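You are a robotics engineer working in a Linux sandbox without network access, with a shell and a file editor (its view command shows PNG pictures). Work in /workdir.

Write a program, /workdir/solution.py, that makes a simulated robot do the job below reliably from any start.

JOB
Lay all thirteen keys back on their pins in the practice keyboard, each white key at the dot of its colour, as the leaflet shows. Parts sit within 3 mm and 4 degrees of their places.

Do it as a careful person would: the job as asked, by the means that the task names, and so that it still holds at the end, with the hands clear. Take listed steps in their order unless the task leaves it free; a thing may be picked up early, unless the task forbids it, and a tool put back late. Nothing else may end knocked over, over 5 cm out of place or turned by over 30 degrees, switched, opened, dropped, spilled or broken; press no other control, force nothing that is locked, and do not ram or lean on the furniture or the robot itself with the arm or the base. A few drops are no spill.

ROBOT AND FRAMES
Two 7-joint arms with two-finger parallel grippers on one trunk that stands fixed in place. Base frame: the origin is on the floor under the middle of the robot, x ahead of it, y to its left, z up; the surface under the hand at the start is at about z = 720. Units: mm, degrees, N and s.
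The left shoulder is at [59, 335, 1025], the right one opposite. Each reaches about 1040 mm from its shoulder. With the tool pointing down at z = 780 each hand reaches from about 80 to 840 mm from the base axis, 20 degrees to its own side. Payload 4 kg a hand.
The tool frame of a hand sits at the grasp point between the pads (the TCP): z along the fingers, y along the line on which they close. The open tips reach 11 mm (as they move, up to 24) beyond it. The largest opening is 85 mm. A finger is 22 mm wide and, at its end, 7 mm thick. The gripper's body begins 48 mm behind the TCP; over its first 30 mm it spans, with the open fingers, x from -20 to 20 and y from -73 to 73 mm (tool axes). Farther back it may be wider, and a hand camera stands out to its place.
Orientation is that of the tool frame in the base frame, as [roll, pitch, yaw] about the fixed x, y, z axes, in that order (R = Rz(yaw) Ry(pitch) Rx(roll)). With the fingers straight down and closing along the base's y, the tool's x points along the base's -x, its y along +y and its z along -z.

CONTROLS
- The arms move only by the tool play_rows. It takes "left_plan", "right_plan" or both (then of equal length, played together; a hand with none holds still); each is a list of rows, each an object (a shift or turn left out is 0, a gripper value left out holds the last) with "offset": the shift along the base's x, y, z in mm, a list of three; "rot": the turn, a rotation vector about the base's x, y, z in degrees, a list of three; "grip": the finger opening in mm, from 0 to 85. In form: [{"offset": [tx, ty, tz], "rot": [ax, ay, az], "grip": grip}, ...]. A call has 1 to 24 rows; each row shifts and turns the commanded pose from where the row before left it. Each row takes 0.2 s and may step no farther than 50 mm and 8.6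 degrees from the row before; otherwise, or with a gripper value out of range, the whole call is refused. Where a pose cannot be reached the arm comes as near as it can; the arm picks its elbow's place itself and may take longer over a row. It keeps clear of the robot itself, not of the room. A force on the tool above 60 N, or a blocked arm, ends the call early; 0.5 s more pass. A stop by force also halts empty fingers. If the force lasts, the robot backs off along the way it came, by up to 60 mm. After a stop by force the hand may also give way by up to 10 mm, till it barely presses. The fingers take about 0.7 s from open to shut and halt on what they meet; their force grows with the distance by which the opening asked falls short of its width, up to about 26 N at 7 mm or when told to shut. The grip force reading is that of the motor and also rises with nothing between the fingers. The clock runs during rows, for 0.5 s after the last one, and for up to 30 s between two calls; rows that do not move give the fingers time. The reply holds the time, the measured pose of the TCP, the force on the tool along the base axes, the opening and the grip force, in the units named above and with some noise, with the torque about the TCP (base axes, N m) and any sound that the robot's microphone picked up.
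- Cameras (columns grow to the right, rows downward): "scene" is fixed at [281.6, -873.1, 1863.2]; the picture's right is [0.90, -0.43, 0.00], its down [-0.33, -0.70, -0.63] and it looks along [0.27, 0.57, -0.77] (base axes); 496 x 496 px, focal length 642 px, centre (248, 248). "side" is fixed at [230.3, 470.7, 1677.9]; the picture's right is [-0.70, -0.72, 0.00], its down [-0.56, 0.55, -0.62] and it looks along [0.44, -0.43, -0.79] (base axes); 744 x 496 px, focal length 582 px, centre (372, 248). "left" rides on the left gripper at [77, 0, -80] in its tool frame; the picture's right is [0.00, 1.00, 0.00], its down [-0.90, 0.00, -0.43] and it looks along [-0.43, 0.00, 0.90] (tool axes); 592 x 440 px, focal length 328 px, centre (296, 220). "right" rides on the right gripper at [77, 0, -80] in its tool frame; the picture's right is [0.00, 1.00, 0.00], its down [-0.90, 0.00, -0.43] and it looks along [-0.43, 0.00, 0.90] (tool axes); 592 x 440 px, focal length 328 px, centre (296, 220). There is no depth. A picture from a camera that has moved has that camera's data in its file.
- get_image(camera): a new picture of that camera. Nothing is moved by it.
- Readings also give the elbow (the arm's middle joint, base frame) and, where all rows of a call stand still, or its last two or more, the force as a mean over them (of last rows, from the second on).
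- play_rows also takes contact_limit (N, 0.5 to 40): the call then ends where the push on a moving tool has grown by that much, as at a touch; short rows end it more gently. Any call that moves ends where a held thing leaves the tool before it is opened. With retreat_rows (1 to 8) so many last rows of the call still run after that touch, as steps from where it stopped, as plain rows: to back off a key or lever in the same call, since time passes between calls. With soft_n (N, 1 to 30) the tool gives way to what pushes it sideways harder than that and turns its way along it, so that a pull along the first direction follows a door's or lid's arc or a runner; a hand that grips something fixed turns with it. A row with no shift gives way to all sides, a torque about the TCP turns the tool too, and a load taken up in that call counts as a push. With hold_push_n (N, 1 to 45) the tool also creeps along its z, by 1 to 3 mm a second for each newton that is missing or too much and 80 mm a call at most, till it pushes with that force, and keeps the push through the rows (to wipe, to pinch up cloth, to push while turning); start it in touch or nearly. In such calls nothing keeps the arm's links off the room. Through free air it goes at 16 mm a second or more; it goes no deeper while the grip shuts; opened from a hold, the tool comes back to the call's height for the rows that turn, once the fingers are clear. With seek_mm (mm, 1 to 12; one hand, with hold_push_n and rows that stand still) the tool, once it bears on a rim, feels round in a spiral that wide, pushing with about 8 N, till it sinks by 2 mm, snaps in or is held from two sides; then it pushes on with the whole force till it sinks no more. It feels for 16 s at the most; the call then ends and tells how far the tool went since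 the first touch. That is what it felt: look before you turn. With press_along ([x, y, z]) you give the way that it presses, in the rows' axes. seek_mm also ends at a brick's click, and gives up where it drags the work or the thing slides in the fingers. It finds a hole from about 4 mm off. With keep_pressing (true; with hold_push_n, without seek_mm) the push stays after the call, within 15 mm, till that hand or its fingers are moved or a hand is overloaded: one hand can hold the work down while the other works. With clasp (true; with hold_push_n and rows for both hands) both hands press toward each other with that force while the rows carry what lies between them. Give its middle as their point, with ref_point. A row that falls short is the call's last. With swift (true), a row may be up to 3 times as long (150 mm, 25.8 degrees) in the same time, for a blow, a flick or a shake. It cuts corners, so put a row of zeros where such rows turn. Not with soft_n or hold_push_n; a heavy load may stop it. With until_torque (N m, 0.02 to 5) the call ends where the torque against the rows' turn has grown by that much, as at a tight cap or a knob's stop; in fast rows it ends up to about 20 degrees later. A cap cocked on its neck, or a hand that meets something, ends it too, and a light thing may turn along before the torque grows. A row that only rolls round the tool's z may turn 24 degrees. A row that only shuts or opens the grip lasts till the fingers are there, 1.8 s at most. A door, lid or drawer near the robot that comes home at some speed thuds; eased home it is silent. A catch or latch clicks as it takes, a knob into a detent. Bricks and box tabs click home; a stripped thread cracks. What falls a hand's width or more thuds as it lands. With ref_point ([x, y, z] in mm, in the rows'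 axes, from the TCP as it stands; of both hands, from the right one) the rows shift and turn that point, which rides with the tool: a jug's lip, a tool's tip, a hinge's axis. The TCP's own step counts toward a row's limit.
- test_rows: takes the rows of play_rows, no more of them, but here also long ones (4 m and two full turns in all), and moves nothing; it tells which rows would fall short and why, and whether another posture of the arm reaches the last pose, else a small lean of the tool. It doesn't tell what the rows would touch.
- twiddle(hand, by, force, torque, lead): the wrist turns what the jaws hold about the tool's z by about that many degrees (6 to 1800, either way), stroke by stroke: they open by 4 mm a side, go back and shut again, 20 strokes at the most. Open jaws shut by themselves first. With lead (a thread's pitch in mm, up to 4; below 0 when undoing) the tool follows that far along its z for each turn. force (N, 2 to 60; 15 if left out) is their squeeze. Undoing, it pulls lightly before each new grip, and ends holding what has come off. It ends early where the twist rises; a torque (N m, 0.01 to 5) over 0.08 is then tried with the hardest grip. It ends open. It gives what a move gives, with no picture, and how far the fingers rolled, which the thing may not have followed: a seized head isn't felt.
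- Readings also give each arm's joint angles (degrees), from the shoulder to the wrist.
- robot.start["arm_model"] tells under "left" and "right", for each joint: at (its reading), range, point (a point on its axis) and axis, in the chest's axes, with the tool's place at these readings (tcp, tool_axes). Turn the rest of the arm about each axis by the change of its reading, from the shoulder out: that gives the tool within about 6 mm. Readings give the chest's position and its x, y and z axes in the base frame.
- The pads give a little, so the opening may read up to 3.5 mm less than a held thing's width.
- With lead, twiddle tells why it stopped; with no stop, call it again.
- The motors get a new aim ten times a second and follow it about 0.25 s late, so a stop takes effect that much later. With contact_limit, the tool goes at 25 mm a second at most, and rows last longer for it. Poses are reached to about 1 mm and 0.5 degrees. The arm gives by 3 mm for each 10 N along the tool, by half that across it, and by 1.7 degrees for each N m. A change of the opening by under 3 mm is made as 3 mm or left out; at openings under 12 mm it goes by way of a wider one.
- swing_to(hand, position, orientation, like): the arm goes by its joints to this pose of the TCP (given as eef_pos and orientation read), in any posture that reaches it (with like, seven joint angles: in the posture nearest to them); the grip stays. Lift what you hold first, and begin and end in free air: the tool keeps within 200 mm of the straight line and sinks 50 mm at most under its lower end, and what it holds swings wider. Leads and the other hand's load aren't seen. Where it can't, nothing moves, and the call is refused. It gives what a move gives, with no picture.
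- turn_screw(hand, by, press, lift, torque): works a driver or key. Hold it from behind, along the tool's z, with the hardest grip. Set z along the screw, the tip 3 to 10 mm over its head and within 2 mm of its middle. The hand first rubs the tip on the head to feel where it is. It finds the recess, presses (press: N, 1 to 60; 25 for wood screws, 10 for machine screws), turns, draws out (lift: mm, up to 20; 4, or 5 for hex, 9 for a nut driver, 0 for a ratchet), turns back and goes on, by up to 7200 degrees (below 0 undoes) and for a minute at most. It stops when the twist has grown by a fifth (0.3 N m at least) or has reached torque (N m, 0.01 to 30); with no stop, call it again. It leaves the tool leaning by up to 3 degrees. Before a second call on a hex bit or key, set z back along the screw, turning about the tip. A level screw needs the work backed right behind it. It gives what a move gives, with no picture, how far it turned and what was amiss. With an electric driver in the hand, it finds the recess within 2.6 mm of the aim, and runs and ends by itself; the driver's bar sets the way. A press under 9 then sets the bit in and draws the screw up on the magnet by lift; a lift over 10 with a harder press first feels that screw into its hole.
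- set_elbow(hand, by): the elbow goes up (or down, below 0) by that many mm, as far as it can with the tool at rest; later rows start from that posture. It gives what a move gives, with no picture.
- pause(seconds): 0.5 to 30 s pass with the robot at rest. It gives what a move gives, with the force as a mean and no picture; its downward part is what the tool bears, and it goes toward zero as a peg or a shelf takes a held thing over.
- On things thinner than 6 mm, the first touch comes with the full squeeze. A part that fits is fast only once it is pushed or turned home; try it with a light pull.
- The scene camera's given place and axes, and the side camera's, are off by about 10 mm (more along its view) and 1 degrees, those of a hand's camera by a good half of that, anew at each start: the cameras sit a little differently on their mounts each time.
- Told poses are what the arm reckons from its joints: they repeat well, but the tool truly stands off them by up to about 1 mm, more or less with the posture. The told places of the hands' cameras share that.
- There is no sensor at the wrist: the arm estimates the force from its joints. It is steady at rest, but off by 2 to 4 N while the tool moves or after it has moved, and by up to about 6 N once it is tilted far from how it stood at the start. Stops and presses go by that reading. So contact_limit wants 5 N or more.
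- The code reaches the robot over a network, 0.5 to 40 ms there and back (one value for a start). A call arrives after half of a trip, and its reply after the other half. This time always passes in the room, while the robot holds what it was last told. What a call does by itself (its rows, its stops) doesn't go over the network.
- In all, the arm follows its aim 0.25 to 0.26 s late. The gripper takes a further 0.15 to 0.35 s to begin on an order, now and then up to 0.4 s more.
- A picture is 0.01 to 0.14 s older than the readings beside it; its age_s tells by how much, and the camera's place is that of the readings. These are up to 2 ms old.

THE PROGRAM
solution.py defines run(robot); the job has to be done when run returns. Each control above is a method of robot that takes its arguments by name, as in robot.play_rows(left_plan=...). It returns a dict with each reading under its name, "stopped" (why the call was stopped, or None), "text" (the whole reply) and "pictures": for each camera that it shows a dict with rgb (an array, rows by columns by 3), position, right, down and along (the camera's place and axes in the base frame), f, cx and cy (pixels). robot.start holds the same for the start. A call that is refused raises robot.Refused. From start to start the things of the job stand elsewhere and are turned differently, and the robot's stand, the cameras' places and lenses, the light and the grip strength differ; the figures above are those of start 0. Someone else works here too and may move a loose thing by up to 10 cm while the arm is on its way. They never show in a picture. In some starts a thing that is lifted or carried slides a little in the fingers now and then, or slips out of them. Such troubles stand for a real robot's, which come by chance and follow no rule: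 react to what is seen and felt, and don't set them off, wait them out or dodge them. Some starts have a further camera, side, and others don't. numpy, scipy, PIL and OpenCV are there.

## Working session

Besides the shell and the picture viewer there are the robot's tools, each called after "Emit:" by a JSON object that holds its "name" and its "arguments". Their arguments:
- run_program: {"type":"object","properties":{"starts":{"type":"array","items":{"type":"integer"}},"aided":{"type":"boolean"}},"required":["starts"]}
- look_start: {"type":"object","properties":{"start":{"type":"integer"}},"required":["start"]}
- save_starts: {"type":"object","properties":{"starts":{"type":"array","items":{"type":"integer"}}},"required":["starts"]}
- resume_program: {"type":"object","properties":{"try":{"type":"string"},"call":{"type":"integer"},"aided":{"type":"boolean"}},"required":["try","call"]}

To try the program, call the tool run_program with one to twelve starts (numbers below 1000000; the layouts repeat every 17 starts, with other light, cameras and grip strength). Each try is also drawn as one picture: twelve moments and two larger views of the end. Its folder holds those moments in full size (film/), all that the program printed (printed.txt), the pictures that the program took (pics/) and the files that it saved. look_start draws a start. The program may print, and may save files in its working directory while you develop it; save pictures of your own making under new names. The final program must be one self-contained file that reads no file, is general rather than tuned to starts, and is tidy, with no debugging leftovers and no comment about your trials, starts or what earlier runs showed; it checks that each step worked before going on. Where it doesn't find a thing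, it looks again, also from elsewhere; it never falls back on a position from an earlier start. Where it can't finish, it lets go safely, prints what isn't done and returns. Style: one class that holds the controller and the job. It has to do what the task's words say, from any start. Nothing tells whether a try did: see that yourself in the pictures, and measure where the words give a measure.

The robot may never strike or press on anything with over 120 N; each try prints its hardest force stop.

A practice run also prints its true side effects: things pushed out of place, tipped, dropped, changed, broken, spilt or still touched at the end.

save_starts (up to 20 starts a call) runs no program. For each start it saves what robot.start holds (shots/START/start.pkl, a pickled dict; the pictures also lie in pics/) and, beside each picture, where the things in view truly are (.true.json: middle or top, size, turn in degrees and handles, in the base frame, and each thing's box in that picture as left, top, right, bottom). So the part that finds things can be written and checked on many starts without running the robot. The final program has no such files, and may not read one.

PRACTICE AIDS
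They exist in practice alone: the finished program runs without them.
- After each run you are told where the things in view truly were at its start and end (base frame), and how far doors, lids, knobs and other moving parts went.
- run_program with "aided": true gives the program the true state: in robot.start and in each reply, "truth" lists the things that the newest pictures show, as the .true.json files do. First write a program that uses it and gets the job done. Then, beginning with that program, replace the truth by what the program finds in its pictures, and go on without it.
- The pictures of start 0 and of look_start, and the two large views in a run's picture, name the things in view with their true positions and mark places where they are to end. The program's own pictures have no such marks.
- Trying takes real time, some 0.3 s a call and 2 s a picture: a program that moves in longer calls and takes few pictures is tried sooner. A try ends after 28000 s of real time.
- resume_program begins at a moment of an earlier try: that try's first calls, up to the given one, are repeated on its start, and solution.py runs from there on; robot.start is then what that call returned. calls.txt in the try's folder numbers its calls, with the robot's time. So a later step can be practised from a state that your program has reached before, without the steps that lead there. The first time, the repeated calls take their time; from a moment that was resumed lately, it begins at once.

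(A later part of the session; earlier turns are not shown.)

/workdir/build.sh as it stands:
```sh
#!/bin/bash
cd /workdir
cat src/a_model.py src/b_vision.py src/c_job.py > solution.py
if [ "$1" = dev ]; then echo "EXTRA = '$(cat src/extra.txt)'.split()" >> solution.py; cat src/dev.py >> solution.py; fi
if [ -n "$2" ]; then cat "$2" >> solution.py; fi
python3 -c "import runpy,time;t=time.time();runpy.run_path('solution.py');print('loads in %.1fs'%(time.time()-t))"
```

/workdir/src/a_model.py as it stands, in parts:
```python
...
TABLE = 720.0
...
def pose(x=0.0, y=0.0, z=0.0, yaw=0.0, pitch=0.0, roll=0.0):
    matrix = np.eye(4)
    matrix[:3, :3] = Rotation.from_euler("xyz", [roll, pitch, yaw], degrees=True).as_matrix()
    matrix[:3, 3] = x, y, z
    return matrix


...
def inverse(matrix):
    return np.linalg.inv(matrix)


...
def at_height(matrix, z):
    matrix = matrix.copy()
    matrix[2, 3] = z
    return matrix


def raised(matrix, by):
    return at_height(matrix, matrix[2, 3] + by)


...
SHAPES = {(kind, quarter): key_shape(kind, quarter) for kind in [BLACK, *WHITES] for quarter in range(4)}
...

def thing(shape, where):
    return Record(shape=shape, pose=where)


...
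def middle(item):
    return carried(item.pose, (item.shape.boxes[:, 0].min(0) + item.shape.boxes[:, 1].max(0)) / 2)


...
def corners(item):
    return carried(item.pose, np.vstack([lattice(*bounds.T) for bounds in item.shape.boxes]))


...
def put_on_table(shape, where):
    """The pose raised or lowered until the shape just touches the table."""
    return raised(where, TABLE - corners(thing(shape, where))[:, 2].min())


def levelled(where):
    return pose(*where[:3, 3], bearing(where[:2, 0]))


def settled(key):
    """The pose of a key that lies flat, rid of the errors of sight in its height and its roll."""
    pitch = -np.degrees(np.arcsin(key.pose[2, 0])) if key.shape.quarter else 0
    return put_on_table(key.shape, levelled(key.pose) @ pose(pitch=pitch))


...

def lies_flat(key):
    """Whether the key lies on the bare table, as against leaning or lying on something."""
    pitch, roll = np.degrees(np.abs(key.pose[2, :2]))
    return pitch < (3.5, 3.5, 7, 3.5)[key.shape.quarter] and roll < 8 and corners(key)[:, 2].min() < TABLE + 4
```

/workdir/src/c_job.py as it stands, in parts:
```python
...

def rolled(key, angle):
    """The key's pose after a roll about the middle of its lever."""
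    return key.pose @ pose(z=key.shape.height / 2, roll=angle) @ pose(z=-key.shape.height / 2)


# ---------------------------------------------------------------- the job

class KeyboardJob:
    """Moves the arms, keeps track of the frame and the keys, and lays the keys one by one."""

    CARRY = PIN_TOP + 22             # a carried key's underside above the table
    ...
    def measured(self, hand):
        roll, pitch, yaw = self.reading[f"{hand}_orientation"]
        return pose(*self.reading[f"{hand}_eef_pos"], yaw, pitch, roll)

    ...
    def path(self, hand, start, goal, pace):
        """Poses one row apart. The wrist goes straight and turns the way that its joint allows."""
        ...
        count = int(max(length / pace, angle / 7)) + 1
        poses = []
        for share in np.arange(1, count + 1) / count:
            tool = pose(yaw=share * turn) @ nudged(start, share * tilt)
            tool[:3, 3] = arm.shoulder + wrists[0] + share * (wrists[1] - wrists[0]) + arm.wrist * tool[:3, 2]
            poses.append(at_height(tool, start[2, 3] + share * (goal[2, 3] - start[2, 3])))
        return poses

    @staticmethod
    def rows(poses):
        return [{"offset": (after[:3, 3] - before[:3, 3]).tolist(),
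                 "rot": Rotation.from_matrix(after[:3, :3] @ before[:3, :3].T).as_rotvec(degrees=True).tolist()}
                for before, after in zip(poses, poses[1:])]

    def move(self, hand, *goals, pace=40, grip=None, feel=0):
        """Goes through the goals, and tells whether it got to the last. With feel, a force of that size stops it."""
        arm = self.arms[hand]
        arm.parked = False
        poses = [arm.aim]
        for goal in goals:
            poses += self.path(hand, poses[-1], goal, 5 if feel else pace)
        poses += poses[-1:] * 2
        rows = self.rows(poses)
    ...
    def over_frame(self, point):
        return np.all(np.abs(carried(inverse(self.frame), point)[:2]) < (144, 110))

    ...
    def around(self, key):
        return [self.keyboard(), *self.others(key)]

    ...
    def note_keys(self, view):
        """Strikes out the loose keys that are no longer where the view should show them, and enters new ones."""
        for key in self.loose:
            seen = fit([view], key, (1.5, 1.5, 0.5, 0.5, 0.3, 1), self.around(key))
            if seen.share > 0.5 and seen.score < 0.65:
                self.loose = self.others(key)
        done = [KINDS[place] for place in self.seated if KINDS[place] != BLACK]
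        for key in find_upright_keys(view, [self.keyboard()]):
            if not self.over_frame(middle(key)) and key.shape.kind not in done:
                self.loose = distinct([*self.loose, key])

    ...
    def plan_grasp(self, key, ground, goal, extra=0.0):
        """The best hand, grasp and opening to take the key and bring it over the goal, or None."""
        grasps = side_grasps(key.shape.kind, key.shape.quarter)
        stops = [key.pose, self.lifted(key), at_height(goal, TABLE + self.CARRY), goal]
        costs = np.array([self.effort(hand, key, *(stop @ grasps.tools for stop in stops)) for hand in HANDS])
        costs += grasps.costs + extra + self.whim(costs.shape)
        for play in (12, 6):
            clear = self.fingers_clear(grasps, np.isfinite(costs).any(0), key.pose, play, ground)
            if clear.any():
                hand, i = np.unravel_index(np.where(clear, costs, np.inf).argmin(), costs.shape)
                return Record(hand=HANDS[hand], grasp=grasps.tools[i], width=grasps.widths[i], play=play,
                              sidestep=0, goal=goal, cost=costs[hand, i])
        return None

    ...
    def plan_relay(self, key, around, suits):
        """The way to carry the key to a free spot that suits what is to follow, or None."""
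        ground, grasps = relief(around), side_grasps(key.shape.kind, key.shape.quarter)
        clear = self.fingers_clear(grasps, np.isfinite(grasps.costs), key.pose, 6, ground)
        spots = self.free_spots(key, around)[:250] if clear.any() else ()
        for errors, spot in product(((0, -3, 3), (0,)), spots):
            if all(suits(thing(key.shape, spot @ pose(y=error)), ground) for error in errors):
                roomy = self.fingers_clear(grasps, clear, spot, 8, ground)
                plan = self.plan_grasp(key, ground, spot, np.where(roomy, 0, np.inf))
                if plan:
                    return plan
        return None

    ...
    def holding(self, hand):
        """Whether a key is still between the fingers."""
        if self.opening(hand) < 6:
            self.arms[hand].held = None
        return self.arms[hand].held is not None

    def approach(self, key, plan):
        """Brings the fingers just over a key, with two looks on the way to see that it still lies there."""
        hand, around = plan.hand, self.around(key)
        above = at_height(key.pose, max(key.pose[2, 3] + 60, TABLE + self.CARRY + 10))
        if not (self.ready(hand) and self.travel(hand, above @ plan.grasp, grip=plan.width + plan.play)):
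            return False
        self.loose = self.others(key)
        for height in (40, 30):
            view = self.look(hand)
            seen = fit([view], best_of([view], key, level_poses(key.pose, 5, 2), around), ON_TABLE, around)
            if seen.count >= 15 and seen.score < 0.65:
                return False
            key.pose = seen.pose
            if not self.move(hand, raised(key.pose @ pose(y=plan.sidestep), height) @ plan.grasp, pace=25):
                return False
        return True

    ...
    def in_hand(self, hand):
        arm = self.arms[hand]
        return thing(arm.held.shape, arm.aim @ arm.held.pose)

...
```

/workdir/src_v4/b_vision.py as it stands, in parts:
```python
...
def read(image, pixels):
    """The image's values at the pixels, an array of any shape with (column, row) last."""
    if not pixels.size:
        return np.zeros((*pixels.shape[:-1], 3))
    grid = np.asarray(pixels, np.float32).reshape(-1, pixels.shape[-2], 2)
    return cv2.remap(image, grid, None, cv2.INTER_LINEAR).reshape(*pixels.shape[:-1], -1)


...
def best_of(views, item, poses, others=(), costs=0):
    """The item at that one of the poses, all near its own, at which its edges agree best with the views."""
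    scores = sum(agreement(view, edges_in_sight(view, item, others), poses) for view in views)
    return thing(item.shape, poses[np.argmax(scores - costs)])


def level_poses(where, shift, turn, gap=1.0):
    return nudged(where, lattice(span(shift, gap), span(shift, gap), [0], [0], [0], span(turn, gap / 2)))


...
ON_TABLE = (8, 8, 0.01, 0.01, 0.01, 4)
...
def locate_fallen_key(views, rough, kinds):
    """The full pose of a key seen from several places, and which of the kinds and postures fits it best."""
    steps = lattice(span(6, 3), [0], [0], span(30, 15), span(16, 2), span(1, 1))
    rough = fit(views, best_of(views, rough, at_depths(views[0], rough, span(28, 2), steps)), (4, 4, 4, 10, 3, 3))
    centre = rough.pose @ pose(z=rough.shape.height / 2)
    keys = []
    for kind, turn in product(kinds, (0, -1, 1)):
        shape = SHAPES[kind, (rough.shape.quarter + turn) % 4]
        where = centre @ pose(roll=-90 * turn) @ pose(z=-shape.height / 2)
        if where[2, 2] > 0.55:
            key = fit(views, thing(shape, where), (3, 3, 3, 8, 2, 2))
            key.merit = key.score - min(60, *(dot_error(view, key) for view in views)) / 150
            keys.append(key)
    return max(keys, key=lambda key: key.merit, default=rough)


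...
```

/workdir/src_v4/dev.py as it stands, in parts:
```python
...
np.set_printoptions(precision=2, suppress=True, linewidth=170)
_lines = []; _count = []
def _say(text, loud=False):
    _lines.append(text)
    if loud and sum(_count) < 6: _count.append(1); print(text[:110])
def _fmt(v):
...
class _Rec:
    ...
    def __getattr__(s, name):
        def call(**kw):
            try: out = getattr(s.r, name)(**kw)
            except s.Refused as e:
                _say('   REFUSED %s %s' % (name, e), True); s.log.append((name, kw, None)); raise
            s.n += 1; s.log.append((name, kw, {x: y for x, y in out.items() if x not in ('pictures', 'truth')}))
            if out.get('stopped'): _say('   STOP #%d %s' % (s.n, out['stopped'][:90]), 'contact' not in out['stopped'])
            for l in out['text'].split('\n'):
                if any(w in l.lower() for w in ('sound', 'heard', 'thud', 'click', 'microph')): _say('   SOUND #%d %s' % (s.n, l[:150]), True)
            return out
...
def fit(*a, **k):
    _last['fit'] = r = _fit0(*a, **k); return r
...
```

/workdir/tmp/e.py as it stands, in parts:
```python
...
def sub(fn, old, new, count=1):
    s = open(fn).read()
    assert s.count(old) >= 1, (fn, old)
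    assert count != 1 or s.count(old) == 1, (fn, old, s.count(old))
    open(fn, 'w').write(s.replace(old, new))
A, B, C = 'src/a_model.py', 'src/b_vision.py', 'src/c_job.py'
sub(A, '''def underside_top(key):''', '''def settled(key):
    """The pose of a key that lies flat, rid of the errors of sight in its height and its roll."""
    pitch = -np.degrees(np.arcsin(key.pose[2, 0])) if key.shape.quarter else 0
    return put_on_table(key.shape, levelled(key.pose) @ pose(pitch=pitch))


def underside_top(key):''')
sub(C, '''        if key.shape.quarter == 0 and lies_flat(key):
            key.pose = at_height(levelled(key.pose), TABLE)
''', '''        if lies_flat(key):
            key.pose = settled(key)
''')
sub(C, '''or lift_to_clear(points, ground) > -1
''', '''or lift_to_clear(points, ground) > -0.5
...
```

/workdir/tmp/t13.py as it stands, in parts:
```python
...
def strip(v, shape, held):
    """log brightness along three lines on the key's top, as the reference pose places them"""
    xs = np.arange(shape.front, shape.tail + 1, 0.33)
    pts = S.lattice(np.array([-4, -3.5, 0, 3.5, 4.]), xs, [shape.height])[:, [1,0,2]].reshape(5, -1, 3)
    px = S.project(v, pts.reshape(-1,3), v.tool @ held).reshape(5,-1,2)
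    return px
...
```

```bash
cd /workdir && cat tmp/ed1.py > tmp/e.py && cat >> tmp/e.py <<'EOF'
sub(A, '''def thing(shape, where):
    return Record(shape=shape, pose=where)
''', '''def thing(shape, where, tilt=0.0):
    """A shape at a pose. A key that leans on something may be rolled out of that pose by its tilt."""
    return Record(shape=shape, pose=where, tilt=tilt)
''')
sub(C, '''def rolled(key, angle):
    """The key's pose after a roll about the middle of its lever."""
    return key.pose @ pose(z=key.shape.height / 2, roll=angle) @ pose(z=-key.shape.height / 2)


''', '')
sub(A, '''def settled(key):
    """The pose of a key that lies flat, rid of the errors of sight in its height and its roll."""
    pitch = -np.degrees(np.arcsin(key.pose[2, 0])) if key.shape.quarter else 0
    return put_on_table(key.shape, levelled(key.pose) @ pose(pitch=pitch))


''', '''def rolled(key, angle):
    """The key's pose after a roll about the middle of its lever."""
    return key.pose @ pose(z=key.shape.height / 2, roll=angle) @ pose(z=-key.shape.height / 2)


def as_seen(key):
    return thing(key.shape, rolled(key, key.tilt))


''')
s = open(A).read()
s = s[:s.index('def lies_flat')] + '''def lies_flat(key):
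    """Whether the key lies on the bare table, as against leaning or lying on something."""
    key = as_seen(key)
    pitch, roll = np.degrees(np.abs(key.pose[2, :2]))
    return pitch < (3.5, 3.5, 7, 3.5)[key.shape.quarter] and roll < 8 and corners(key)[:, 2].min() < TABLE + 4


def squared(key):
    """The key as upright fingers would turn it. One that lies flat is rid of the errors of sight instead."""
    roll, pitch, _ = Rotation.from_matrix(key.pose[:3, :3]).as_euler("xyz", degrees=True)
    if not lies_flat(key):
        return thing(key.shape, rolled(key, -roll), roll)
    return thing(key.shape, put_on_table(key.shape, levelled(key.pose) @ pose(pitch=pitch * (key.shape.quarter > 0))))
'''
open(A, 'w').write(s)
sub(C, '''        if lies_flat(key):
            key.pose = settled(key)
        self.loose.append(key)
''', '''        self.loose.append(Record(**vars(squared(key)), merit=key.merit))
''')
sub(C, '''            seen = fit([view], key, (1.5, 1.5, 0.5, 0.5, 0.3, 1), self.around(key))
            if seen.share > 0.5 and seen.score < 0.65:''', '''            seen = fit([view], as_seen(key), (1.5, 1.5, 0.5, 0.5, 0.3, 1), self.around(key))
            if seen.share > 0.5 and seen.score < (0.65 if lies_flat(key) else 0.5):''')
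sub(C, '''            seen = fit([view], best_of([view], key, level_poses(key.pose, 5, 2), around), ON_TABLE, around)
            if seen.count >= 15 and seen.score < 0.65:
                return False
            key.pose = seen.pose
''', '''            poses = level_poses(key.pose, 5, 2) @ inverse(key.pose) @ as_seen(key).pose
            seen = fit([view], best_of([view], as_seen(key), poses, around), ON_TABLE, around)
            if seen.score >= 0.65:
                key.pose = rolled(seen, -key.tilt)
            elif seen.count >= 15 and lies_flat(key):
                return False
''')
sub(C, '''        for play in (12, 6):
            clear =''', '''        for play in self.plays(key):
            clear =''')
sub(C, '''    @staticmethod
    def fingers_clear(''', '''    @staticmethod
    def plays(key):
        """By how much the fingers open wider than a key: where there is room, and at the least."""
        return np.array([12, 6]) + np.round(key.shape.height * np.sin(np.radians(abs(key.tilt))))

    @staticmethod
    def fingers_clear(''')
sub(C, '''np.isfinite(grasps.costs), key.pose, 6, ground)''', '''np.isfinite(grasps.costs), key.pose, self.plays(key)[-1], ground)''')
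sub(B, '''    for kind, turn in product(kinds, (0, -1, 1)):
        shape = SHAPES[kind, (rough.shape.quarter + turn) % 4]''', '''    for kind, turn, flip in product(kinds, (0, -1, 1), (0, 2)):
        shape = SHAPES[kind, (rough.shape.quarter + turn + flip) % 4]''')
EOF
python3 tmp/e.py
python3 - <<'EOF'
import re
s=open('/workdir/src/dev.py').read()
s=s.replace("if x not in ('pictures', 'truth')}))","if x != 'pictures' and (x != 'truth' or name == 'get_image')}))\n            if s.n == CAP: _say('CAP reached', True); raise s.Refused('cap')")
s=s.replace("_lines = []; _count = []","_lines = []; _count = []; CAP = 1100")
open('/workdir/src/dev.py','w').write(s)
EOF
cat > tmp/inject.py <<'EOF'

# ---- fault injection (development only): drops a key in the lift or at a random row of the carry
_carry0, _lift0, _lop0 = KeyboardJob.carry, KeyboardJob.lift, KeyboardJob.lower_onto_pins
_inj = {'n': 0}
def _rng(self):
    return _inj.setdefault('rng', np.random.default_rng(int(abs(self.robot.start['left_eef_pos'][0]) * 10) + SEED))
def _drop(self, hand, poses, what):
    arm = self.arms[hand]; _inj['n'] += 1
    rows = self.rows(poses)
    rows[max(0, len(rows) - 2)]['grip'] = arm.held.shape.width + 14.0
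    self.reading = self.robot.play_rows(**{hand + '_plan': rows})
    self.reading = self.robot.play_rows(**{hand + '_plan': [{'offset': [0, 0, 15.0]}, {'offset': [0, 0, 15.0]}, {'grip': 0.0}, {}, {}]})
    arm.aim = self.measured(hand)
    self.trail = middle(thing(arm.held.shape, arm.aim @ arm.held.pose))
    _say('#%d INJECT %s of %s at %s seated %d' % (self.robot.n, what, arm.held.shape.kind, _fmt(inverse(self.frame) @ raised(arm.aim, -30) @ arm.held.pose), len(self.seated)))
    self.holding(hand)
    return False
def _carry(self, hand, goal):
    rng = _rng(self)
    if not self.over_frame(goal[:3, 3]) or _inj['n'] >= MOST or rng.uniform() > RATE:
        return _carry0(self, hand, goal)
    arm = self.arms[hand]
    poses = [arm.aim] + self.path(hand, arm.aim, at_height(goal, TABLE + self.CARRY) @ inverse(arm.held.pose), 30)
    k = min(24, max(1, int(round(len(poses) - 1 - abs(rng.normal(0, SPREAD)) / 30))))
    return _drop(self, hand, poses[:k + 1], 'carry')
def _lop(self, hand, place):
    rng = _rng(self)
    if _inj['n'] >= MOST or rng.uniform() > LIFT_RATE:
        return _lop0(self, hand, place)
    arm = self.arms[hand]; key = self.in_hand(hand); h = rng.uniform(45, 82)
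    up = raised(key.pose, h)
    goal = rolled(thing(key.shape, up @ pose(y=rng.normal(0, ASIDE), yaw=rng.normal(0, 2), pitch=rng.normal(0, 3))), rng.choice([-1, 1]) * rng.uniform(5, 30))
    poses = [arm.aim] + self.path(hand, arm.aim, up @ inverse(arm.held.pose), 20)
    poses += self.path(hand, poses[-1], goal @ inverse(arm.held.pose), 20)
    return _drop(self, hand, poses + poses[-1:] * 2, 'lift')
KeyboardJob.carry, KeyboardJob.lower_onto_pins = _carry, _lop
SEED, MOST, RATE, SPREAD, LIFT_RATE, ASIDE = 0, 9, 0.0, 170, 0.45, 8
EOF
sed -i 's/if loud and sum(_count) < 6/if loud and sum(_count) < 1/' src/dev.py
./build.sh dev tmp/inject.py
```

```text
loads in 0.7s
```

Emit:
{"name": "run_program", "arguments": {"starts": [69,71,73,74,77,79,81,83,84], "aided": true}}

```text
start 69: the program ran to its end; ended at 872 s after 517 calls; force stops 0; side effects: none; picture: runs/015_start69/film.png
truly, at the start (base frame, mm): keyboard frame middle [713.0, -106.0, 750.0], turned -87.0 degrees; white key middle [794.0, 297.0, 734.0], turned -90.0 degrees; black key middle [722.0, 91.0, 735.0], turned -90.0 degrees; white key middle [774.0, -421.0, 734.0], turned -88.0 degrees; black key middle [715.0, -312.0, 735.0], turned -90.0 degrees; white key middle [706.0, 54.0, 734.0], turned -89.0 degrees; white key middle [671.0, -530.0, 734.0], turned -95.0 degrees; black key middle [701.0, 390.0, 735.0], turned -68.0 degrees; white key middle [661.0, 194.0, 734.0], turned -84.0 degrees; black key middle [694.0, 261.0, 735.0], turned -88.0 degrees; white key middle [658.0, -265.0, 734.0], turned -95.0 degrees; black key middle [699.0, -479.0, 735.0], turned -93.0 degrees; white key middle [644.0, 135.0, 734.0], turned -91.0 degrees; white key middle [669.0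, -360.0, 734.0], turned -95.0 degrees
truly, at the end (base frame, mm): keyboard frame middle [713.0, -106.0, 750.0], turned -87.0 degrees; white key middle [720.0, -24.0, 760.0], turned -87.0 degrees; black key middle [747.0, -59.0, 761.0], turned -87.0 degrees; white key middle [721.0, -47.0, 760.0], turned -87.0 degrees; black key middle [749.0, -101.0, 761.0], turned -87.0 degrees; white key middle [723.0, -70.0, 760.0], turned -87.0 degrees; white key middle [723.0, -94.0, 760.0], turned -87.0 degrees; black key middle [750.0, -127.0, 761.0], turned -87.0 degrees; white key middle [725.0, -117.0, 760.0], turned -87.0 degrees; black key middle [745.0, -31.0, 761.0], turned -87.0 degrees; white key middle [726.0, -141.0, 760.0], turned -87.0 degrees; black key middle [752.0, -154.0, 761.0], turned -87.0 degrees; white key middle [728.0, -165.0, 760.0], turned -87.0 degrees; white key middle [729.0, -187.0, 760.0], turned -87.0 degrees; white dinghy middle [581.0, 480.0, 728.0], turned -90.0 degrees; steel ballast middle [581.0, 575.0, 735.0], turned -90.0 degrees
   fallen [39, 41, 43]: A/3<838.0 211.1 733.7|2.8 -3.1 90.2> s=0.67 n=93 -> F/1<851.9 212.2 707.7|-6.9 -0.4 88
All thirteen keys sit on their pins.
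real 1134 s, cpu 71 s, sim 872 s

start 71: the program ran to its end; ended at 922 s after 516 calls; force stops 0; side effects: none; picture: runs/015_start71/film.png
truly, at the start (base frame, mm): keyboard frame middle [667.0, -135.0, 750.0], turned -91.0 degrees; white key middle [698.0, 258.0, 734.0], turned -91.0 degrees; black key middle [741.0, 67.0, 735.0], turned -94.0 degrees; white key middle [636.0, -438.0, 734.0], turned -91.0 degrees; black key middle [722.0, -321.0, 735.0], turned -94.0 degrees; white key middle [673.0, 31.0, 734.0], turned -95.0 degrees; white key middle [758.0, -562.0, 734.0], turned -91.0 degrees; black key middle [670.0, 362.0, 735.0], turned 113.0 degrees; white key middle [669.0, 176.0, 734.0], turned -98.0 degrees; black key middle [726.0, 220.0, 735.0], turned -93.0 degrees; white key middle [679.0, -282.0, 734.0], turned -93.0 degrees; black key middle [686.0, -519.0, 735.0], turned -93.0 degrees; white key middle [651.0, 118.0, 734.0], turned -92.0 degrees; white key middle [640.0, -376.0, 734.0], turned -86.0 degrees
truly, at the end (base frame, mm): keyboard frame middle [667.0, -135.0, 750.0], turned -91.0 degrees; white key middle [680.0, -53.0, 760.0], turned -91.0 degrees; black key middle [704.0, -160.0, 761.0], turned -91.0 degrees; white key middle [680.0, -76.0, 760.0], turned -91.0 degrees; black key middle [705.0, -91.0, 761.0], turned -91.0 degrees; white key middle [679.0, -100.0, 760.0], turned -91.0 degrees; white key middle [679.0, -124.0, 760.0], turned -91.0 degrees; black key middle [705.0, -62.0, 761.0], turned -91.0 degrees; white key middle [679.0, -147.0, 760.0], turned -91.0 degrees; black key middle [703.0, -186.0, 761.0], turned -91.0 degrees; white key middle [679.0, -171.0, 760.0], turned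 -91.0 degrees; black key middle [703.0, -132.0, 761.0], turned -91.0 degrees; white key middle [678.0, -194.0, 760.0], turned -91.0 degrees; white key middle [678.0, -218.0, 760.0], turned -91.0 degrees; white dinghy middle [599.0, 465.0, 728.0], turned -93.0 degrees; steel ballast middle [604.0, 560.0, 735.0], turned -93.0 degrees
   fallen [146, 148, 150]: black/1<733.4 201.9 732.1|-0.7 4.8 -6.1> s=0.95 n=92 -> black/1<736.1 201.5 719.5|-
All thirteen keys sit on their pins.
real 1191 s, cpu 101 s, sim 922 s

start 73: the program ran to its end; ended at 620 s after 390 calls; force stops 0; side effects: none; picture: runs/015_start73/film.png
truly, at the start (base frame, mm): keyboard frame middle [563.0, -434.0, 750.0], turned -131.0 degrees; white key middle [785.0, -126.0, 734.0], turned -131.0 degrees; black key middle [664.0, -251.0, 735.0], turned -125.0 degrees; white key middle [375.0, -686.0, 734.0], turned -133.0 degrees; black key middle [409.0, -571.0, 735.0], turned -130.0 degrees; white key middle [629.0, -301.0, 734.0], turned -130.0 degrees; white key middle [275.0, -747.0, 734.0], turned -134.0 degrees; black key middle [902.0, -88.0, 735.0], turned -99.0 degrees; white key middle [700.0, -159.0, 734.0], turned -131.0 degrees; black key middle [775.0, -166.0, 735.0], turned -130.0 degrees; white key middle [420.0, -519.0, 734.0], turned -136.0 degrees; black key middle [295.0, -693.0, 735.0], turned -124.0 degrees; white key middle [714.0, -231.0, 734.0], turned -129.0 degrees; white key middle [384.0, -615.0, 734.0], turned -129.0 degrees
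truly, at the end (base frame, mm): keyboard frame middle [563.0, -434.0, 750.0], turned -131.0 degrees; white key middle [625.0, -379.0, 760.0], turned -131.0 degrees; black key middle [593.0, -455.0, 761.0], turned -131.0 degrees; white key middle [610.0, -397.0, 760.0], turned -131.0 degrees; black key middle [575.0, -475.0, 761.0], turned -131.0 degrees; white key middle [595.0, -415.0, 760.0], turned -131.0 degrees; white key middle [579.0, -432.0, 760.0], turned -131.0 degrees; black key middle [638.0, -402.0, 761.0], turned -131.0 degrees; white key middle [563.0, -450.0, 760.0], turned -131.0 degrees; black key middle [619.0, -424.0, 761.0], turned -131.0 degrees; white key middle [548.0, -468.0, 760.0], turned -131.0 degrees; black key middle [557.0, -496.0, 761.0], turned -131.0 degrees; white key middle [533.0, -486.0, 760.0], turned -131.0 degrees; white key middle [517.0, -503.0, 760.0], turned -131.0 degrees
#8 t22 frame_in(view8, <566.0 -436.0 720.0|0.0 0.0 -42.0>) -> None s=0.45 n=404
All thirteen keys sit on their pins.
real 835 s, cpu 51 s, sim 620 s

start 74: the program ran to its end; ended at 820 s after 483 calls; force stops 0; side effects: none; picture: runs/015_start74/film.png
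truly, at the start (base frame, mm): keyboard frame middle [666.0, -51.0, 750.0], turned -91.0 degrees; white key middle [678.0, 356.0, 734.0], turned -97.0 degrees; black key middle [729.0, 158.0, 735.0], turned -91.0 degrees; white key middle [691.0, -347.0, 734.0], turned -88.0 degrees; black key middle [648.0, -252.0, 735.0], turned -93.0 degrees; white key middle [681.0, 126.0, 734.0], turned -92.0 degrees; white key middle [652.0, -442.0, 734.0], turned -93.0 degrees; black key middle [801.0, 444.0, 735.0], turned -87.0 degrees; white key middle [692.0, 270.0, 734.0], turned -92.0 degrees; black key middle [745.0, 305.0, 735.0], turned -90.0 degrees; white key middle [684.0, -202.0, 734.0], turned -95.0 degrees; black key middle [728.0, -393.0, 735.0], turned -93.0 degrees; white key middle [708.0, 198.0, 734.0], turned -93.0 degrees; white key middle [742.0, -295.0, 734.0], turned -90.0 degrees; white dinghy middle [596.0, 550.0, 728.0], turned -91.0 degrees; steel ballast middle [599.0, 645.0, 735.0], turned -91.0 degrees
truly, at the end (base frame, mm): keyboard frame middle [666.0, -51.0, 750.0], turned -91.0 degrees; white key middle [679.0, 31.0, 760.0], turned -92.0 degrees; black key middle [703.0, -49.0, 761.0], turned -91.0 degrees; white key middle [679.0, 7.0, 760.0], turned -91.0 degrees; black key middle [700.0, -102.0, 761.0], turned -92.0 degrees; white key middle [679.0, -16.0, 760.0], turned -92.0 degrees; white key middle [678.0, -39.0, 760.0], turned -92.0 degrees; black key middle [705.0, 21.0, 761.0], turned -92.0 degrees; white key middle [678.0, -63.0, 760.0], turned -92.0 degrees; black key middle [703.0, -7.0, 761.0], turned -92.0 degrees; white key middle [677.0, -87.0, 760.0], turned -91.0 degrees; black key middle [703.0, -76.0, 761.0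], turned -91.0 degrees; white key middle [677.0, -110.0, 760.0], turned -91.0 degrees; white key middle [676.0, -134.0, 760.0], turned -91.0 degrees; white dinghy middle [596.0, 550.0, 728.0], turned -91.0 degrees; steel ballast middle [599.0, 645.0, 735.0], turned -91.0 degrees
   fallen [40, 42, 44]: high C/2<858.4 342.9 711.4|4.7 3.5 84.2> s=0.68 n=115 -> high C/2<864.9 344.0 702.0|2.
All thirteen keys sit on their pins.
real 1079 s, cpu 77 s, sim 820 s

start 77: the program ran to its end; ended at 413 s after 218 calls; force stops 0; side effects: none; picture: runs/015_start77/film.png
truly, at the start (base frame, mm): keyboard frame middle [676.0, -83.0, 750.0], turned -84.0 degrees; white key middle [644.0, 303.0, 734.0], turned -90.0 degrees; black key middle [708.0, 108.0, 735.0], turned -85.0 degrees; white key middle [751.0, -378.0, 734.0], turned -84.0 degrees; black key middle [706.0, -285.0, 735.0], turned -84.0 degrees; white key middle [671.0, 61.0, 734.0], turned -87.0 degrees; white key middle [672.0, -483.0, 734.0], turned -89.0 degrees; black key middle [748.0, 394.0, 735.0], turned -83.0 degrees; white key middle [654.0, 219.0, 734.0], turned -85.0 degrees; black key middle [684.0, 260.0, 735.0], turned -87.0 degrees; white key middle [697.0, -234.0, 734.0], turned -89.0 degrees; black key middle [697.0, -434.0, 735.0], turned -83.0 degrees; white key middle [659.0, 156.0, 734.0], turned -82.0 degrees; white key middle [688.0, -330.0, 734.0], turned -87.0 degrees
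truly, at the end (base frame, mm): keyboard frame middle [676.0, -83.0, 750.0], turned -84.0 degrees; white key middle [678.0, 0.0, 760.0], turned -85.0 degrees; black key middle [708.0, 108.0, 735.0], turned -85.0 degrees; white key middle [681.0, -23.0, 760.0], turned -84.0 degrees; black key middle [706.0, -285.0, 735.0], turned -84.0 degrees; white key middle [714.0, 274.0, 734.0], turned 97.0 degrees; white key middle [672.0, -483.0, 734.0], turned -89.0 degrees; black key middle [704.0, -7.0, 761.0], turned -84.0 degrees; white key middle [654.0, 219.0, 734.0], turned -85.0 degrees; black key middle [708.0, -35.0, 761.0], turned -85.0 degrees; white key middle [697.0, -234.0, 734.0], turned -89.0 degrees; black key middle [697.0, -434.0, 735.0], turned -83.0 degrees; white key middle [659.0, 156.0, 734.0], turned -82.0 degrees; white key middle [688.0, -330.0, 734.0], turned -87.0 degrees; white dinghy middle [533.0, 492.0, 728.0], turned -87.0 degrees; steel ballast middle [528.0, 587.0, 735.0], turned -87.0 degrees
   STOP #159 stopped in row 6 (left hand): the force on the tool changed by as much as was asked; the c
The robot refused a move: the rows must be a list of 1 to 24 entries
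Not laid on their pins: E, F, F#, G, G#, A, A#, B, high C
real 579 s, cpu 56 s, sim 413 s

start 79: the program ran to its end; ended at 899 s after 518 calls; force stops 0; side effects: none; picture: runs/015_start79/film.png
truly, at the start (base frame, mm): keyboard frame middle [689.0, -102.0, 750.0], turned -96.0 degrees; white key middle [733.0, 301.0, 734.0], turned -102.0 degrees; black key middle [699.0, 100.0, 735.0], turned -91.0 degrees; white key middle [623.0, -414.0, 734.0], turned -96.0 degrees; black key middle [796.0, -322.0, 735.0], turned -96.0 degrees; white key middle [685.0, 41.0, 734.0], turned -94.0 degrees; white key middle [643.0, -514.0, 734.0], turned -95.0 degrees; black key middle [904.0, 419.0, 735.0], turned -105.0 degrees; white key middle [743.0, 191.0, 734.0], turned -97.0 degrees; black key middle [743.0, 248.0, 735.0], turned -96.0 degrees; white key middle [672.0, -253.0, 734.0], turned -98.0 degrees; black key middle [690.0, -471.0, 735.0], turned -94.0 degrees; white key middle [702.0, 142.0, 734.0], turned -94.0 degrees; white key middle [668.0, -365.0, 734.0], turned -95.0 degrees
truly, at the end (base frame, mm): keyboard frame middle [689.0, -102.0, 750.0], turned -96.0 degrees; white key middle [709.0, -22.0, 760.0], turned -96.0 degrees; black key middle [725.0, -102.0, 761.0], turned -96.0 degrees; white key middle [707.0, -45.0, 760.0], turned -96.0 degrees; black key middle [723.0, -130.0, 761.0], turned -96.0 degrees; white key middle [705.0, -68.0, 760.0], turned -96.0 degrees; white key middle [702.0, -92.0, 760.0], turned -96.0 degrees; black key middle [733.0, -33.0, 761.0], turned -96.0 degrees; white key middle [700.0, -115.0, 760.0], turned -96.0 degrees; black key middle [731.0, -61.0, 761.0], turned -96.0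 degrees; white key middle [697.0, -138.0, 760.0], turned -96.0 degrees; black key middle [721.0, -156.0, 761.0], turned -96.0 degrees; white key middle [695.0, -161.0, 760.0], turned -96.0 degrees; white key middle [692.0, -185.0, 760.0], turned -96.0 degrees; white dinghy middle [634.0, 487.0, 728.0], turned -95.0 degrees; steel ballast middle [642.0, 581.0, 735.0], turned -95.0 degrees
   fallen [48, 50, 52]: black/0<850.5 100.4 734.0|-9.3 2.3 8.2> s=0.63 n=73 -> black/0<852.6 104.1 729.6|-10.4
All thirteen keys sit on their pins.
real 1181 s, cpu 112 s, sim 899 s

start 81: the program ran to its end; ended at 823 s after 474 calls; force stops 0; side effects: none; picture: runs/015_start81/film.png
truly, at the start (base frame, mm): keyboard frame middle [686.0, -16.0, 750.0], turned -86.0 degrees; white key middle [743.0, 380.0, 734.0], turned -90.0 degrees; black key middle [720.0, 180.0, 735.0], turned -90.0 degrees; white key middle [743.0, -305.0, 734.0], turned -86.0 degrees; black key middle [737.0, -202.0, 735.0], turned -92.0 degrees; white key middle [668.0, 136.0, 734.0], turned -90.0 degrees; white key middle [712.0, -418.0, 734.0], turned -97.0 degrees; black key middle [689.0, 449.0, 735.0], turned -108.0 degrees; white key middle [670.0, 280.0, 734.0], turned -86.0 degrees; black key middle [711.0, 337.0, 735.0], turned -92.0 degrees; white key middle [701.0, -165.0, 734.0], turned -89.0 degrees; black key middle [722.0, -364.0, 735.0], turned -93.0 degrees; white key middle [672.0, 228.0, 734.0], turned -92.0 degrees; white key middle [710.0, -248.0, 734.0], turned -92.0 degrees
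truly, at the end (base frame, mm): keyboard frame middle [686.0, -16.0, 750.0], turned -86.0 degrees; white key middle [692.0, 67.0, 760.0], turned -86.0 degrees; black key middle [727.0, -63.0, 761.0], turned -86.0 degrees; white key middle [694.0, 44.0, 760.0], turned -86.0 degrees; black key middle [722.0, -9.0, 761.0], turned -86.0 degrees; white key middle [695.0, 20.0, 760.0], turned -86.0 degrees; white key middle [697.0, -3.0, 760.0], turned -86.0 degrees; black key middle [717.0, 60.0, 761.0], turned -86.0 degrees; white key middle [698.0, -26.0, 760.0], turned -86.0 degrees; black key middle [720.0, 32.0, 761.0], turned -87.0 degrees; white key middle [700.0, -50.0, 760.0], turned -86.0 degrees; black key middle [724.0, -37.0, 761.0], turned -86.0 degrees; white key middle [702.0, -73.0, 760.0], turned -86.0 degrees; white key middle [703.0, -97.0, 760.0], turned -86.0 degrees; white dinghy middle [569.0, 573.0, 728.0], turned -90.0 degrees; steel ballast middle [568.0, 668.0, 735.0], turned -90.0 degrees
   SOUND #98 heard: thud
All thirteen keys sit on their pins.
real 1109 s, cpu 87 s, sim 823 s

start 83: the program ran to its end; ended at 914 s after 506 calls; force stops 0; side effects: none; picture: runs/015_start83/film.png
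truly, at the start (base frame, mm): keyboard frame middle [511.0, -417.0, 750.0], turned -128.0 degrees; white key middle [805.0, -132.0, 734.0], turned -126.0 degrees; black key middle [684.0, -298.0, 735.0], turned -129.0 degrees; white key middle [348.0, -674.0, 734.0], turned -129.0 degrees; black key middle [425.0, -617.0, 735.0], turned -123.0 degrees; white key middle [632.0, -316.0, 734.0], turned -133.0 degrees; white key middle [364.0, -802.0, 734.0], turned -131.0 degrees; black key middle [890.0, -99.0, 735.0], turned -127.0 degrees; white key middle [737.0, -214.0, 734.0], turned -131.0 degrees; black key middle [750.0, -166.0, 735.0], turned -126.0 degrees; white key middle [452.0, -561.0, 734.0], turned -132.0 degrees; black key middle [326.0, -703.0, 735.0], turned -130.0 degrees; white key middle [704.0, -253.0, 734.0], turned -132.0 degrees; white key middle [385.0, -647.0, 734.0], turned -128.0 degrees; keyboard leaflet middle [852.0, -558.0, 853.0], turned -135.0 degrees
truly, at the end (base frame, mm): keyboard frame middle [511.0, -417.0, 750.0], turned -128.0 degrees; white key middle [571.0, -360.0, 760.0], turned -128.0 degrees; black key middle [542.0, -437.0, 761.0], turned -129.0 degrees; white key middle [557.0, -378.0, 760.0], turned -128.0 degrees; black key middle [509.0, -480.0, 761.0], turned -128.0 degrees; white key middle [542.0, -396.0, 760.0], turned -128.0 degrees; white key middle [528.0, -415.0, 760.0], turned -128.0 degrees; black key middle [584.0, -382.0, 761.0], turned -128.0 degrees; white key middle [513.0, -434.0, 760.0], turned -128.0 degrees; black key middle [567.0, -405.0, 761.0], turned -128.0 degrees; white key middle [499.0, -452.0, 760.0], turned -128.0 degrees; black key middle [525.0, -458.0, 761.0], turned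 -128.0 degrees; white key middle [484.0, -471.0, 760.0], turned -128.0 degrees; white key middle [470.0, -489.0, 760.0], turned -128.0 degrees
   fallen [27, 29, 31]: F/3<405.7 -661.1 770.5|-8.5 -3.3 -37.8> s=0.74 n=86 -> F/3<395.9 -651.9 784.0|-11.2 -1
All thirteen keys sit on their pins.
real 1212 s, cpu 135 s, sim 914 s

start 84: the program ran to its end; ended at 1186 s after 659 calls; force stops 0; side effects: none; picture: runs/015_start84/film.png
truly, at the start (base frame, mm): keyboard frame middle [699.0, 36.0, 750.0], turned -82.0 degrees; white key middle [674.0, 459.0, 734.0], turned -84.0 degrees; black key middle [686.0, 248.0, 735.0], turned -81.0 degrees; white key middle [719.0, -257.0, 734.0], turned -83.0 degrees; black key middle [739.0, -160.0, 735.0], turned -83.0 degrees; white key middle [697.0, 194.0, 734.0], turned -77.0 degrees; white key middle [749.0, -361.0, 734.0], turned -90.0 degrees; black key middle [671.0, 563.0, 735.0], turned -42.0 degrees; white key middle [659.0, 357.0, 734.0], turned -83.0 degrees; black key middle [671.0, 402.0, 735.0], turned -89.0 degrees; white key middle [705.0, -112.0, 734.0], turned -82.0 degrees; black key middle [742.0, -298.0, 735.0], turned -75.0 degrees; white key middle [648.0, 292.0, 734.0], turned -81.0 degrees; white key middle [696.0, -210.0, 734.0], turned -79.0 degrees; white dinghy middle [495.0, 616.0, 728.0], turned -83.0 degrees
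truly, at the end (base frame, mm): keyboard frame middle [614.0, 33.0, 750.0], turned -83.0 degrees; white key middle [615.0, 116.0, 760.0], turned -83.0 degrees; black key middle [653.0, 14.0, 761.0], turned -83.0 degrees; white key middle [618.0, 93.0, 760.0], turned -83.0 degrees; black key middle [657.0, -12.0, 761.0], turned -83.0 degrees; white key middle [621.0, 69.0, 760.0], turned -83.0 degrees; white key middle [624.0, 46.0, 760.0], turned -83.0 degrees; black key middle [645.0, 81.0, 761.0], turned -82.0 degrees; white key middle [627.0, 23.0, 760.0], turned -83.0 degrees; black key middle [649.0, 41.0, 761.0], turned -83.0 degrees; white key middle [630.0, -1.0, 760.0], turned -83.0 degrees; black key middle [642.0, 110.0, 761.0], turned -83.0 degrees; white key middle [633.0, -24.0, 760.0], turned -83.0 degrees; white key middle [636.0, -47.0, 760.0], turned -83.0 degrees; white dinghy middle [495.0, 616.0, 728.0], turned -83.0 degrees; steel ballast middle [484.0, 710.0, 735.0], turned -83.0 degrees
#21 t49 calibrate(left) -> False None <696.4 26.3 720.0|0.0 0.0 7.0>
All thirteen keys sit on their pins.
real 1433 s, cpu 119 s, sim 1186 s
```

```bash
cd /workdir && cat > seq.py <<'EOF'
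"""compact event sequence of runs"""
import sys, glob, re
for run in sorted(glob.glob('/workdir/runs/%s*' % sys.argv[1])):
    out = []; ok = 0; srch = 0
    def emit(t):
        global ok, srch
        if ok: out.append('L%d' % ok); ok = 0
        if srch > 1: out.append('s%d' % srch)
        srch = 0; out.append(t)
    for l in open(run + '/dev.txt'):
        m = re.match(r'#(\d+) (?:t\d+ )?(\w+)', l)
        if 'held thing left' in l: emit('SLIP')
        elif 'STOP' in l and 'as much as was asked' not in l: emit('STOP!' + l.split()[1])
        elif 'REFUSED' in l or 'Traceback' in l: emit('!!' + l.strip()[:30])
        if not m: continue
        n, name = m.groups(); good = '-> True' in l
        if name == 'INJECT': emit('|%s:%s' % (n, re.search(r'of (.*) at', l).group(1).replace('black', 'k').replace(' ', '')))
        elif name == 'search_at': srch += 1
        elif name == 'lay':
            if good:
                if srch > 1: emit('')
                ok += 1; srch = 0
            else:
                if not (out and (out[-1].startswith('|') or out[-1] == 'SLIP')) or ok: emit('lay-' + n)
        elif name in ('relay', 'roll', 'drag'):
            q, z, r, p = re.search(r'/(\d)<\S+ \S+ (\S+)\|(\S+) (\S+)', l).groups()
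            flat = float(z) < 732 and abs(float(p)) < 4
            emit('%s%s%s%s' % (name, q, '' if flat else '^', '' if good else '-' + n))
        elif name == 'next_action' and '-> None' in l: emit('NONE' + n)
    emit('.')
    print(run.split('/')[-1], ' '.join(t for t in out if t))
EOF
python3 seq.py 015; grep -h "fallen" runs/015*/dev.txt | awk '{print $NF}' | sort -n | awk '{b=int($1*10)/10; c[b]++} END{for(k in c) print k, c[k]}' | sort -n
```

```text
015_start69 s6 L1 |86:k L6 |220:G L1 |252:k relay1 roll1-291 relay1 relay1 roll1 L2 relay1 roll1 L2 |470:highC roll1 L1 .
015_start71 s7 L2 |100:D |112:D L1 |144:k SLIP |160:k relay3 L5 relay3 roll3 relay0 |350:k L1 |384:A |396:A |408:A L1 roll1 SLIP |453:k L3 .
015_start73 s3 |54:lowC |66:lowC L2 |116:D s2 L3 |191:F L5 |298:k L2 |348:highC roll1 L1 .
015_start74 s7 L7 |203:G |215:G L1 |247:k L2 roll3 L1 |334:B |346:B |358:B relay1 relay1 roll1 |427:B L1 |459:highC L1 .
015_start77 s6 L1 |75:k L1 |107:D |119:D L1 |151:k drag0 L1 relay0 !!REFUSED play_rows the rows mus .
015_start79 s15 L1 |98:k SLIP |110:k L1 |142:D L1 |174:k L1 relay0 |221:E L1 |253:F relay1 roll1 |302:F L4 SLIP |403:A relay0 L2 |470:B L2 .
015_start81 s6 |56:lowC L1 |87:k |99:k L1 |131:D s4 relay1 |183:D L2 |236:E L1 |270:F |282:F L1 |314:k L4 roll1 L3 .
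015_start83 s5 L1 STOP!#68 !!REFUSED swing_to it found no w L1 lay-107 L2 |157:E |169:E |181:E L2 |231:k L2 |281:k L2 drag1 roll3-351 roll3-367 relay1 roll1 L2 |463:highC |478:highC L1 .
015_start84 s4 L1 |82:k |98:k |110:k |122:k |138:k |155:k L2 relay3 roll3 |249:k roll3 |281:k L1 |314:E relay1 roll1 L1 SLIP L1 roll3 SLIP L2 relay3 roll3 L2 drag1 relay1 roll1 L3 .
-0.1 1
0 1
0.2 1
0.3 1
0.4 2
0.5 3
0.7 4
0.8 3
0.9 24
1 7
```

```bash
cd /workdir && cat > seg.sh <<'EOF'
#!/bin/bash
# seg.sh RUN FROM TO [width]: the log between two call numbers
awk -v a=$2 -v b=$3 '{ if (match($0,/#[0-9]+/)) n=substr($0,RSTART+1,RLENGTH-1)+0; if (n>=a && n<=b) print }' runs/$1*/dev.txt | sed -E 's/\.[0-9]([ |>])/\1/g; s/ t[0-9]+ / /; s/next_action\(\) -> //' | cut -c1-${4:-200}
EOF
chmod +x seg.sh; ./seg.sh 015_start83 60 110 230 | grep -v -E "check_hold|frame_in|sits|on_pins"; echo; ./seg.sh 015_start83 335 370 230
```

```text
#64 move(left, <485 -376 902|-180 -30 -59>) -> False at <465 -387 860|175 -36 -20> q=[68.3, 63.9, -1.6, 44.9, 34.1, 47.0, -65.2] F=[15.8, 5.1, 9.2]
#65 move(left, <451 -351 910|175 -36 -20>) -> False at <442 -345 870|178 -30 -20> q=[66.9, 59.5, -5.0, 49.6, 32.5, 53.1, -63.9] F=[26.0, -13.0, -10.4]
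#66 swing(left, <438 -357 910|180 -40 -23>) -> True 
#67 move(left, <446 -343 873|-179 -30 -21>) -> False at <474 -389 880|172 -44 -20> q=[70.4, 59.9, 2.4, 55.7, 45.0, 35.6, -77.1] F=[34.1, 12.3, -9.3]
   STOP #68 stopped in row 3 (left hand): the arm was blocked (hand on the other arm); the commanded p
#68 move(left, <472 -383 910|172 -44 -20>) -> False at <467 -381 880|173 -40 -20> q=[68.3, 59.3, -1.3, 54.2, 41.2, 39.5, -71.7] F=[-1.7, 2.4, -3.1]
   REFUSED swing_to it found no way there; nothing moved
#68 swing(left, <438 -357 910|180 -40 -23>) -> False 
#69 move(left, <449 -391 845|180 -40 -23>) -> False at <464 -387 862|175 -41 -21> q=[70.3, 62.3, 0.4, 51.1, 41.5, 41.7, -73.1] F=[7.9, 14.7, 10.5]
#69 travel(left, <449 -391 845|180 -40 -23>) -> False 
#71 move(left, <464 -387 862|175 -41 -21>) -> False at <462 -357 809|-173 -46 -63> q=[69.8, 58.2, 14.7, 78.6, 56.7, -3.2, -64.8] F=[2.1, 1.2, -3.8]
#73 swing(left, <472 -355 910|180 -45 -58>) -> True 
#79 calibrate(left) -> True [-0.07 -2.51  8.77  0.02 -0.41  0.45] <513 -417 720|-0 0 -38>
#87 take(black/0<899 -103 720|0 -0 -37> s=1.00 n=76, plan(left c=67 tip=[-47.   0.  10.] 180 -40 0>)) -> True s=0.98 n=84 w=11 q=[18.3, 77.3, -17.9, 40.3, 10.0, 24.7, 13.4]
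#94 lower_onto_pins(left, 1) -> True 
#99 move(right, <395 -439 1003|180 -10 -15>) -> False at <440 -389 945|-179 -25 -5> q=[-14.7, 3.7, -2.6, 130.9, -10.8, 20.0, 16.1] F=[0.6, -0.5, -0.2]
#101 swing(right, <453 -389 944|180 -25 -8>) -> True 
#103 inspect([1]) -> True 
#103 lay(black/0<899 -103 720|0 -0 -37> s=1.00 n=76, plan(left c=67 tip=[-47.   0.  10.] 180 -40 0>)) -> True 
#103 [lay{'place': 2} D/0<359 -683 720|-0 -0 -39> s=1.00 n=123 plan(right c=19 tip=[48.  0.  6.] 180 -15 0>)] 
#107 approach(D/0<359 -683 720|-0 -0 -39> s=1.00 n=123, plan(right c=19 tip=[48.  0.  6.] 180 -15 0>)) -> False s=0.37 n=79
#107 take(D/0<359 -683 720|-0 -0 -39> s=1.00 n=123, plan(right c=19 tip=[48.  0.  6.] 180 -15 0>)) -> False s=0.37 n=79 w=24 q=[-48.2, 38.2, 3.9, 110.0, -17.7, 18.0, 27.3]
#107 lay(D/0<359 -683 720|-0 -0 -39> s=1.00 n=123, plan(right c=19 tip=[48.  0.  6.] 180 -15 0>)) -> False 
#109 search_at([ 348.65 -674.73  720.  ]) -> None missing []; black/0(425,-617,-33) A/0(452,-562,-42) D/0(287,-625,-39) high C/0(385,-647,-38) E/0(632,-316,-43) black/0(751,-166,-36) black/0(684,-298,-39) black/0(326,-703,-40) G/0
#109 [lay{'place': 2} D/0<298 -633 720|-0 -0 -39> s=1.00 n=123 plan(right c=21 tip=[68.  0.  7.] 180 -20 0>)] 

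#335 stroke(right, <414 -603 756|-179 -1 -35>) -> True <414 -605 756|180 -1 -35>[-2.6, -2.3, 7.4]
#336 drag(black/1<427 -631 723|0 -1 -35>, plan(right c=2 tip=[-26.   0.  12.] 180 0 0>)) -> True 
   fallen [338, 340, 342]: black/1<436 -619 718|0 -1 -32> s=0.91 n=92 -> black/3<436 -619 719|-0 -0 -32> s=0.74 n=79 merit 0.74
#342 search_at([ 414.27 -631.79  720.  ]) -> None missing []; high C/0(385,-647,-38) B/0(705,-253,-42) black/3(431,-608,-32)
#342 [roll black/3<436 -619 721|0 -0 -32> plan(right c=2 tip=[ 0. 20.  4.] 180 15 90>)] 
#351 take(black/3<436 -617 721|-0 -0 -32>, plan(right c=2 tip=[ 0. 20.  4.] 180 15 90>)) -> False s=0.83 n=64 w=26 q=[-14.6, 41.5, 15.5, 100.8, 7.4, 40.0, 78.4]
#351 roll(black/3<436 -617 721|-0 -0 -32>, plan(right c=2 tip=[ 0. 20.  4.] 180 15 90>)) -> False 
   fallen [354, 356, 358]: black/1<436 -619 719|-0 -1 -32> s=0.91 n=92 -> black/3<436 -619 719|-0 -0 -32> s=0.75 n=83 merit 0.75
#358 search_at([ 430.99 -608.36  720.  ]) -> None missing []; high C/0(385,-647,-38) B/0(705,-253,-42) black/3(431,-608,-32)
#358 [roll black/3<436 -619 721|0 -0 -32> plan(right c=3 tip=[ 0. 20.  4.] 180 15 90>)] 
#367 take(black/3<436 -618 721|-0 -0 -31>, plan(right c=3 tip=[ 0. 20.  4.] 180 15 90>)) -> False s=0.78 n=64 w=26 q=[-18.4, 41.1, 9.6, 100.8, 13.7, 40.4, 73.4]
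#367 roll(black/3<436 -618 721|-0 -0 -31>, plan(right c=3 tip=[ 0. 20.  4.] 180 15 90>)) -> False 
   fallen [370, 372, 374]: black/1<436 -619 718|-0 -1 -32> s=0.91 n=92 -> black/1<435 -619 719|-1 -0 -32> s=0.76 n=83 merit 0.76
```

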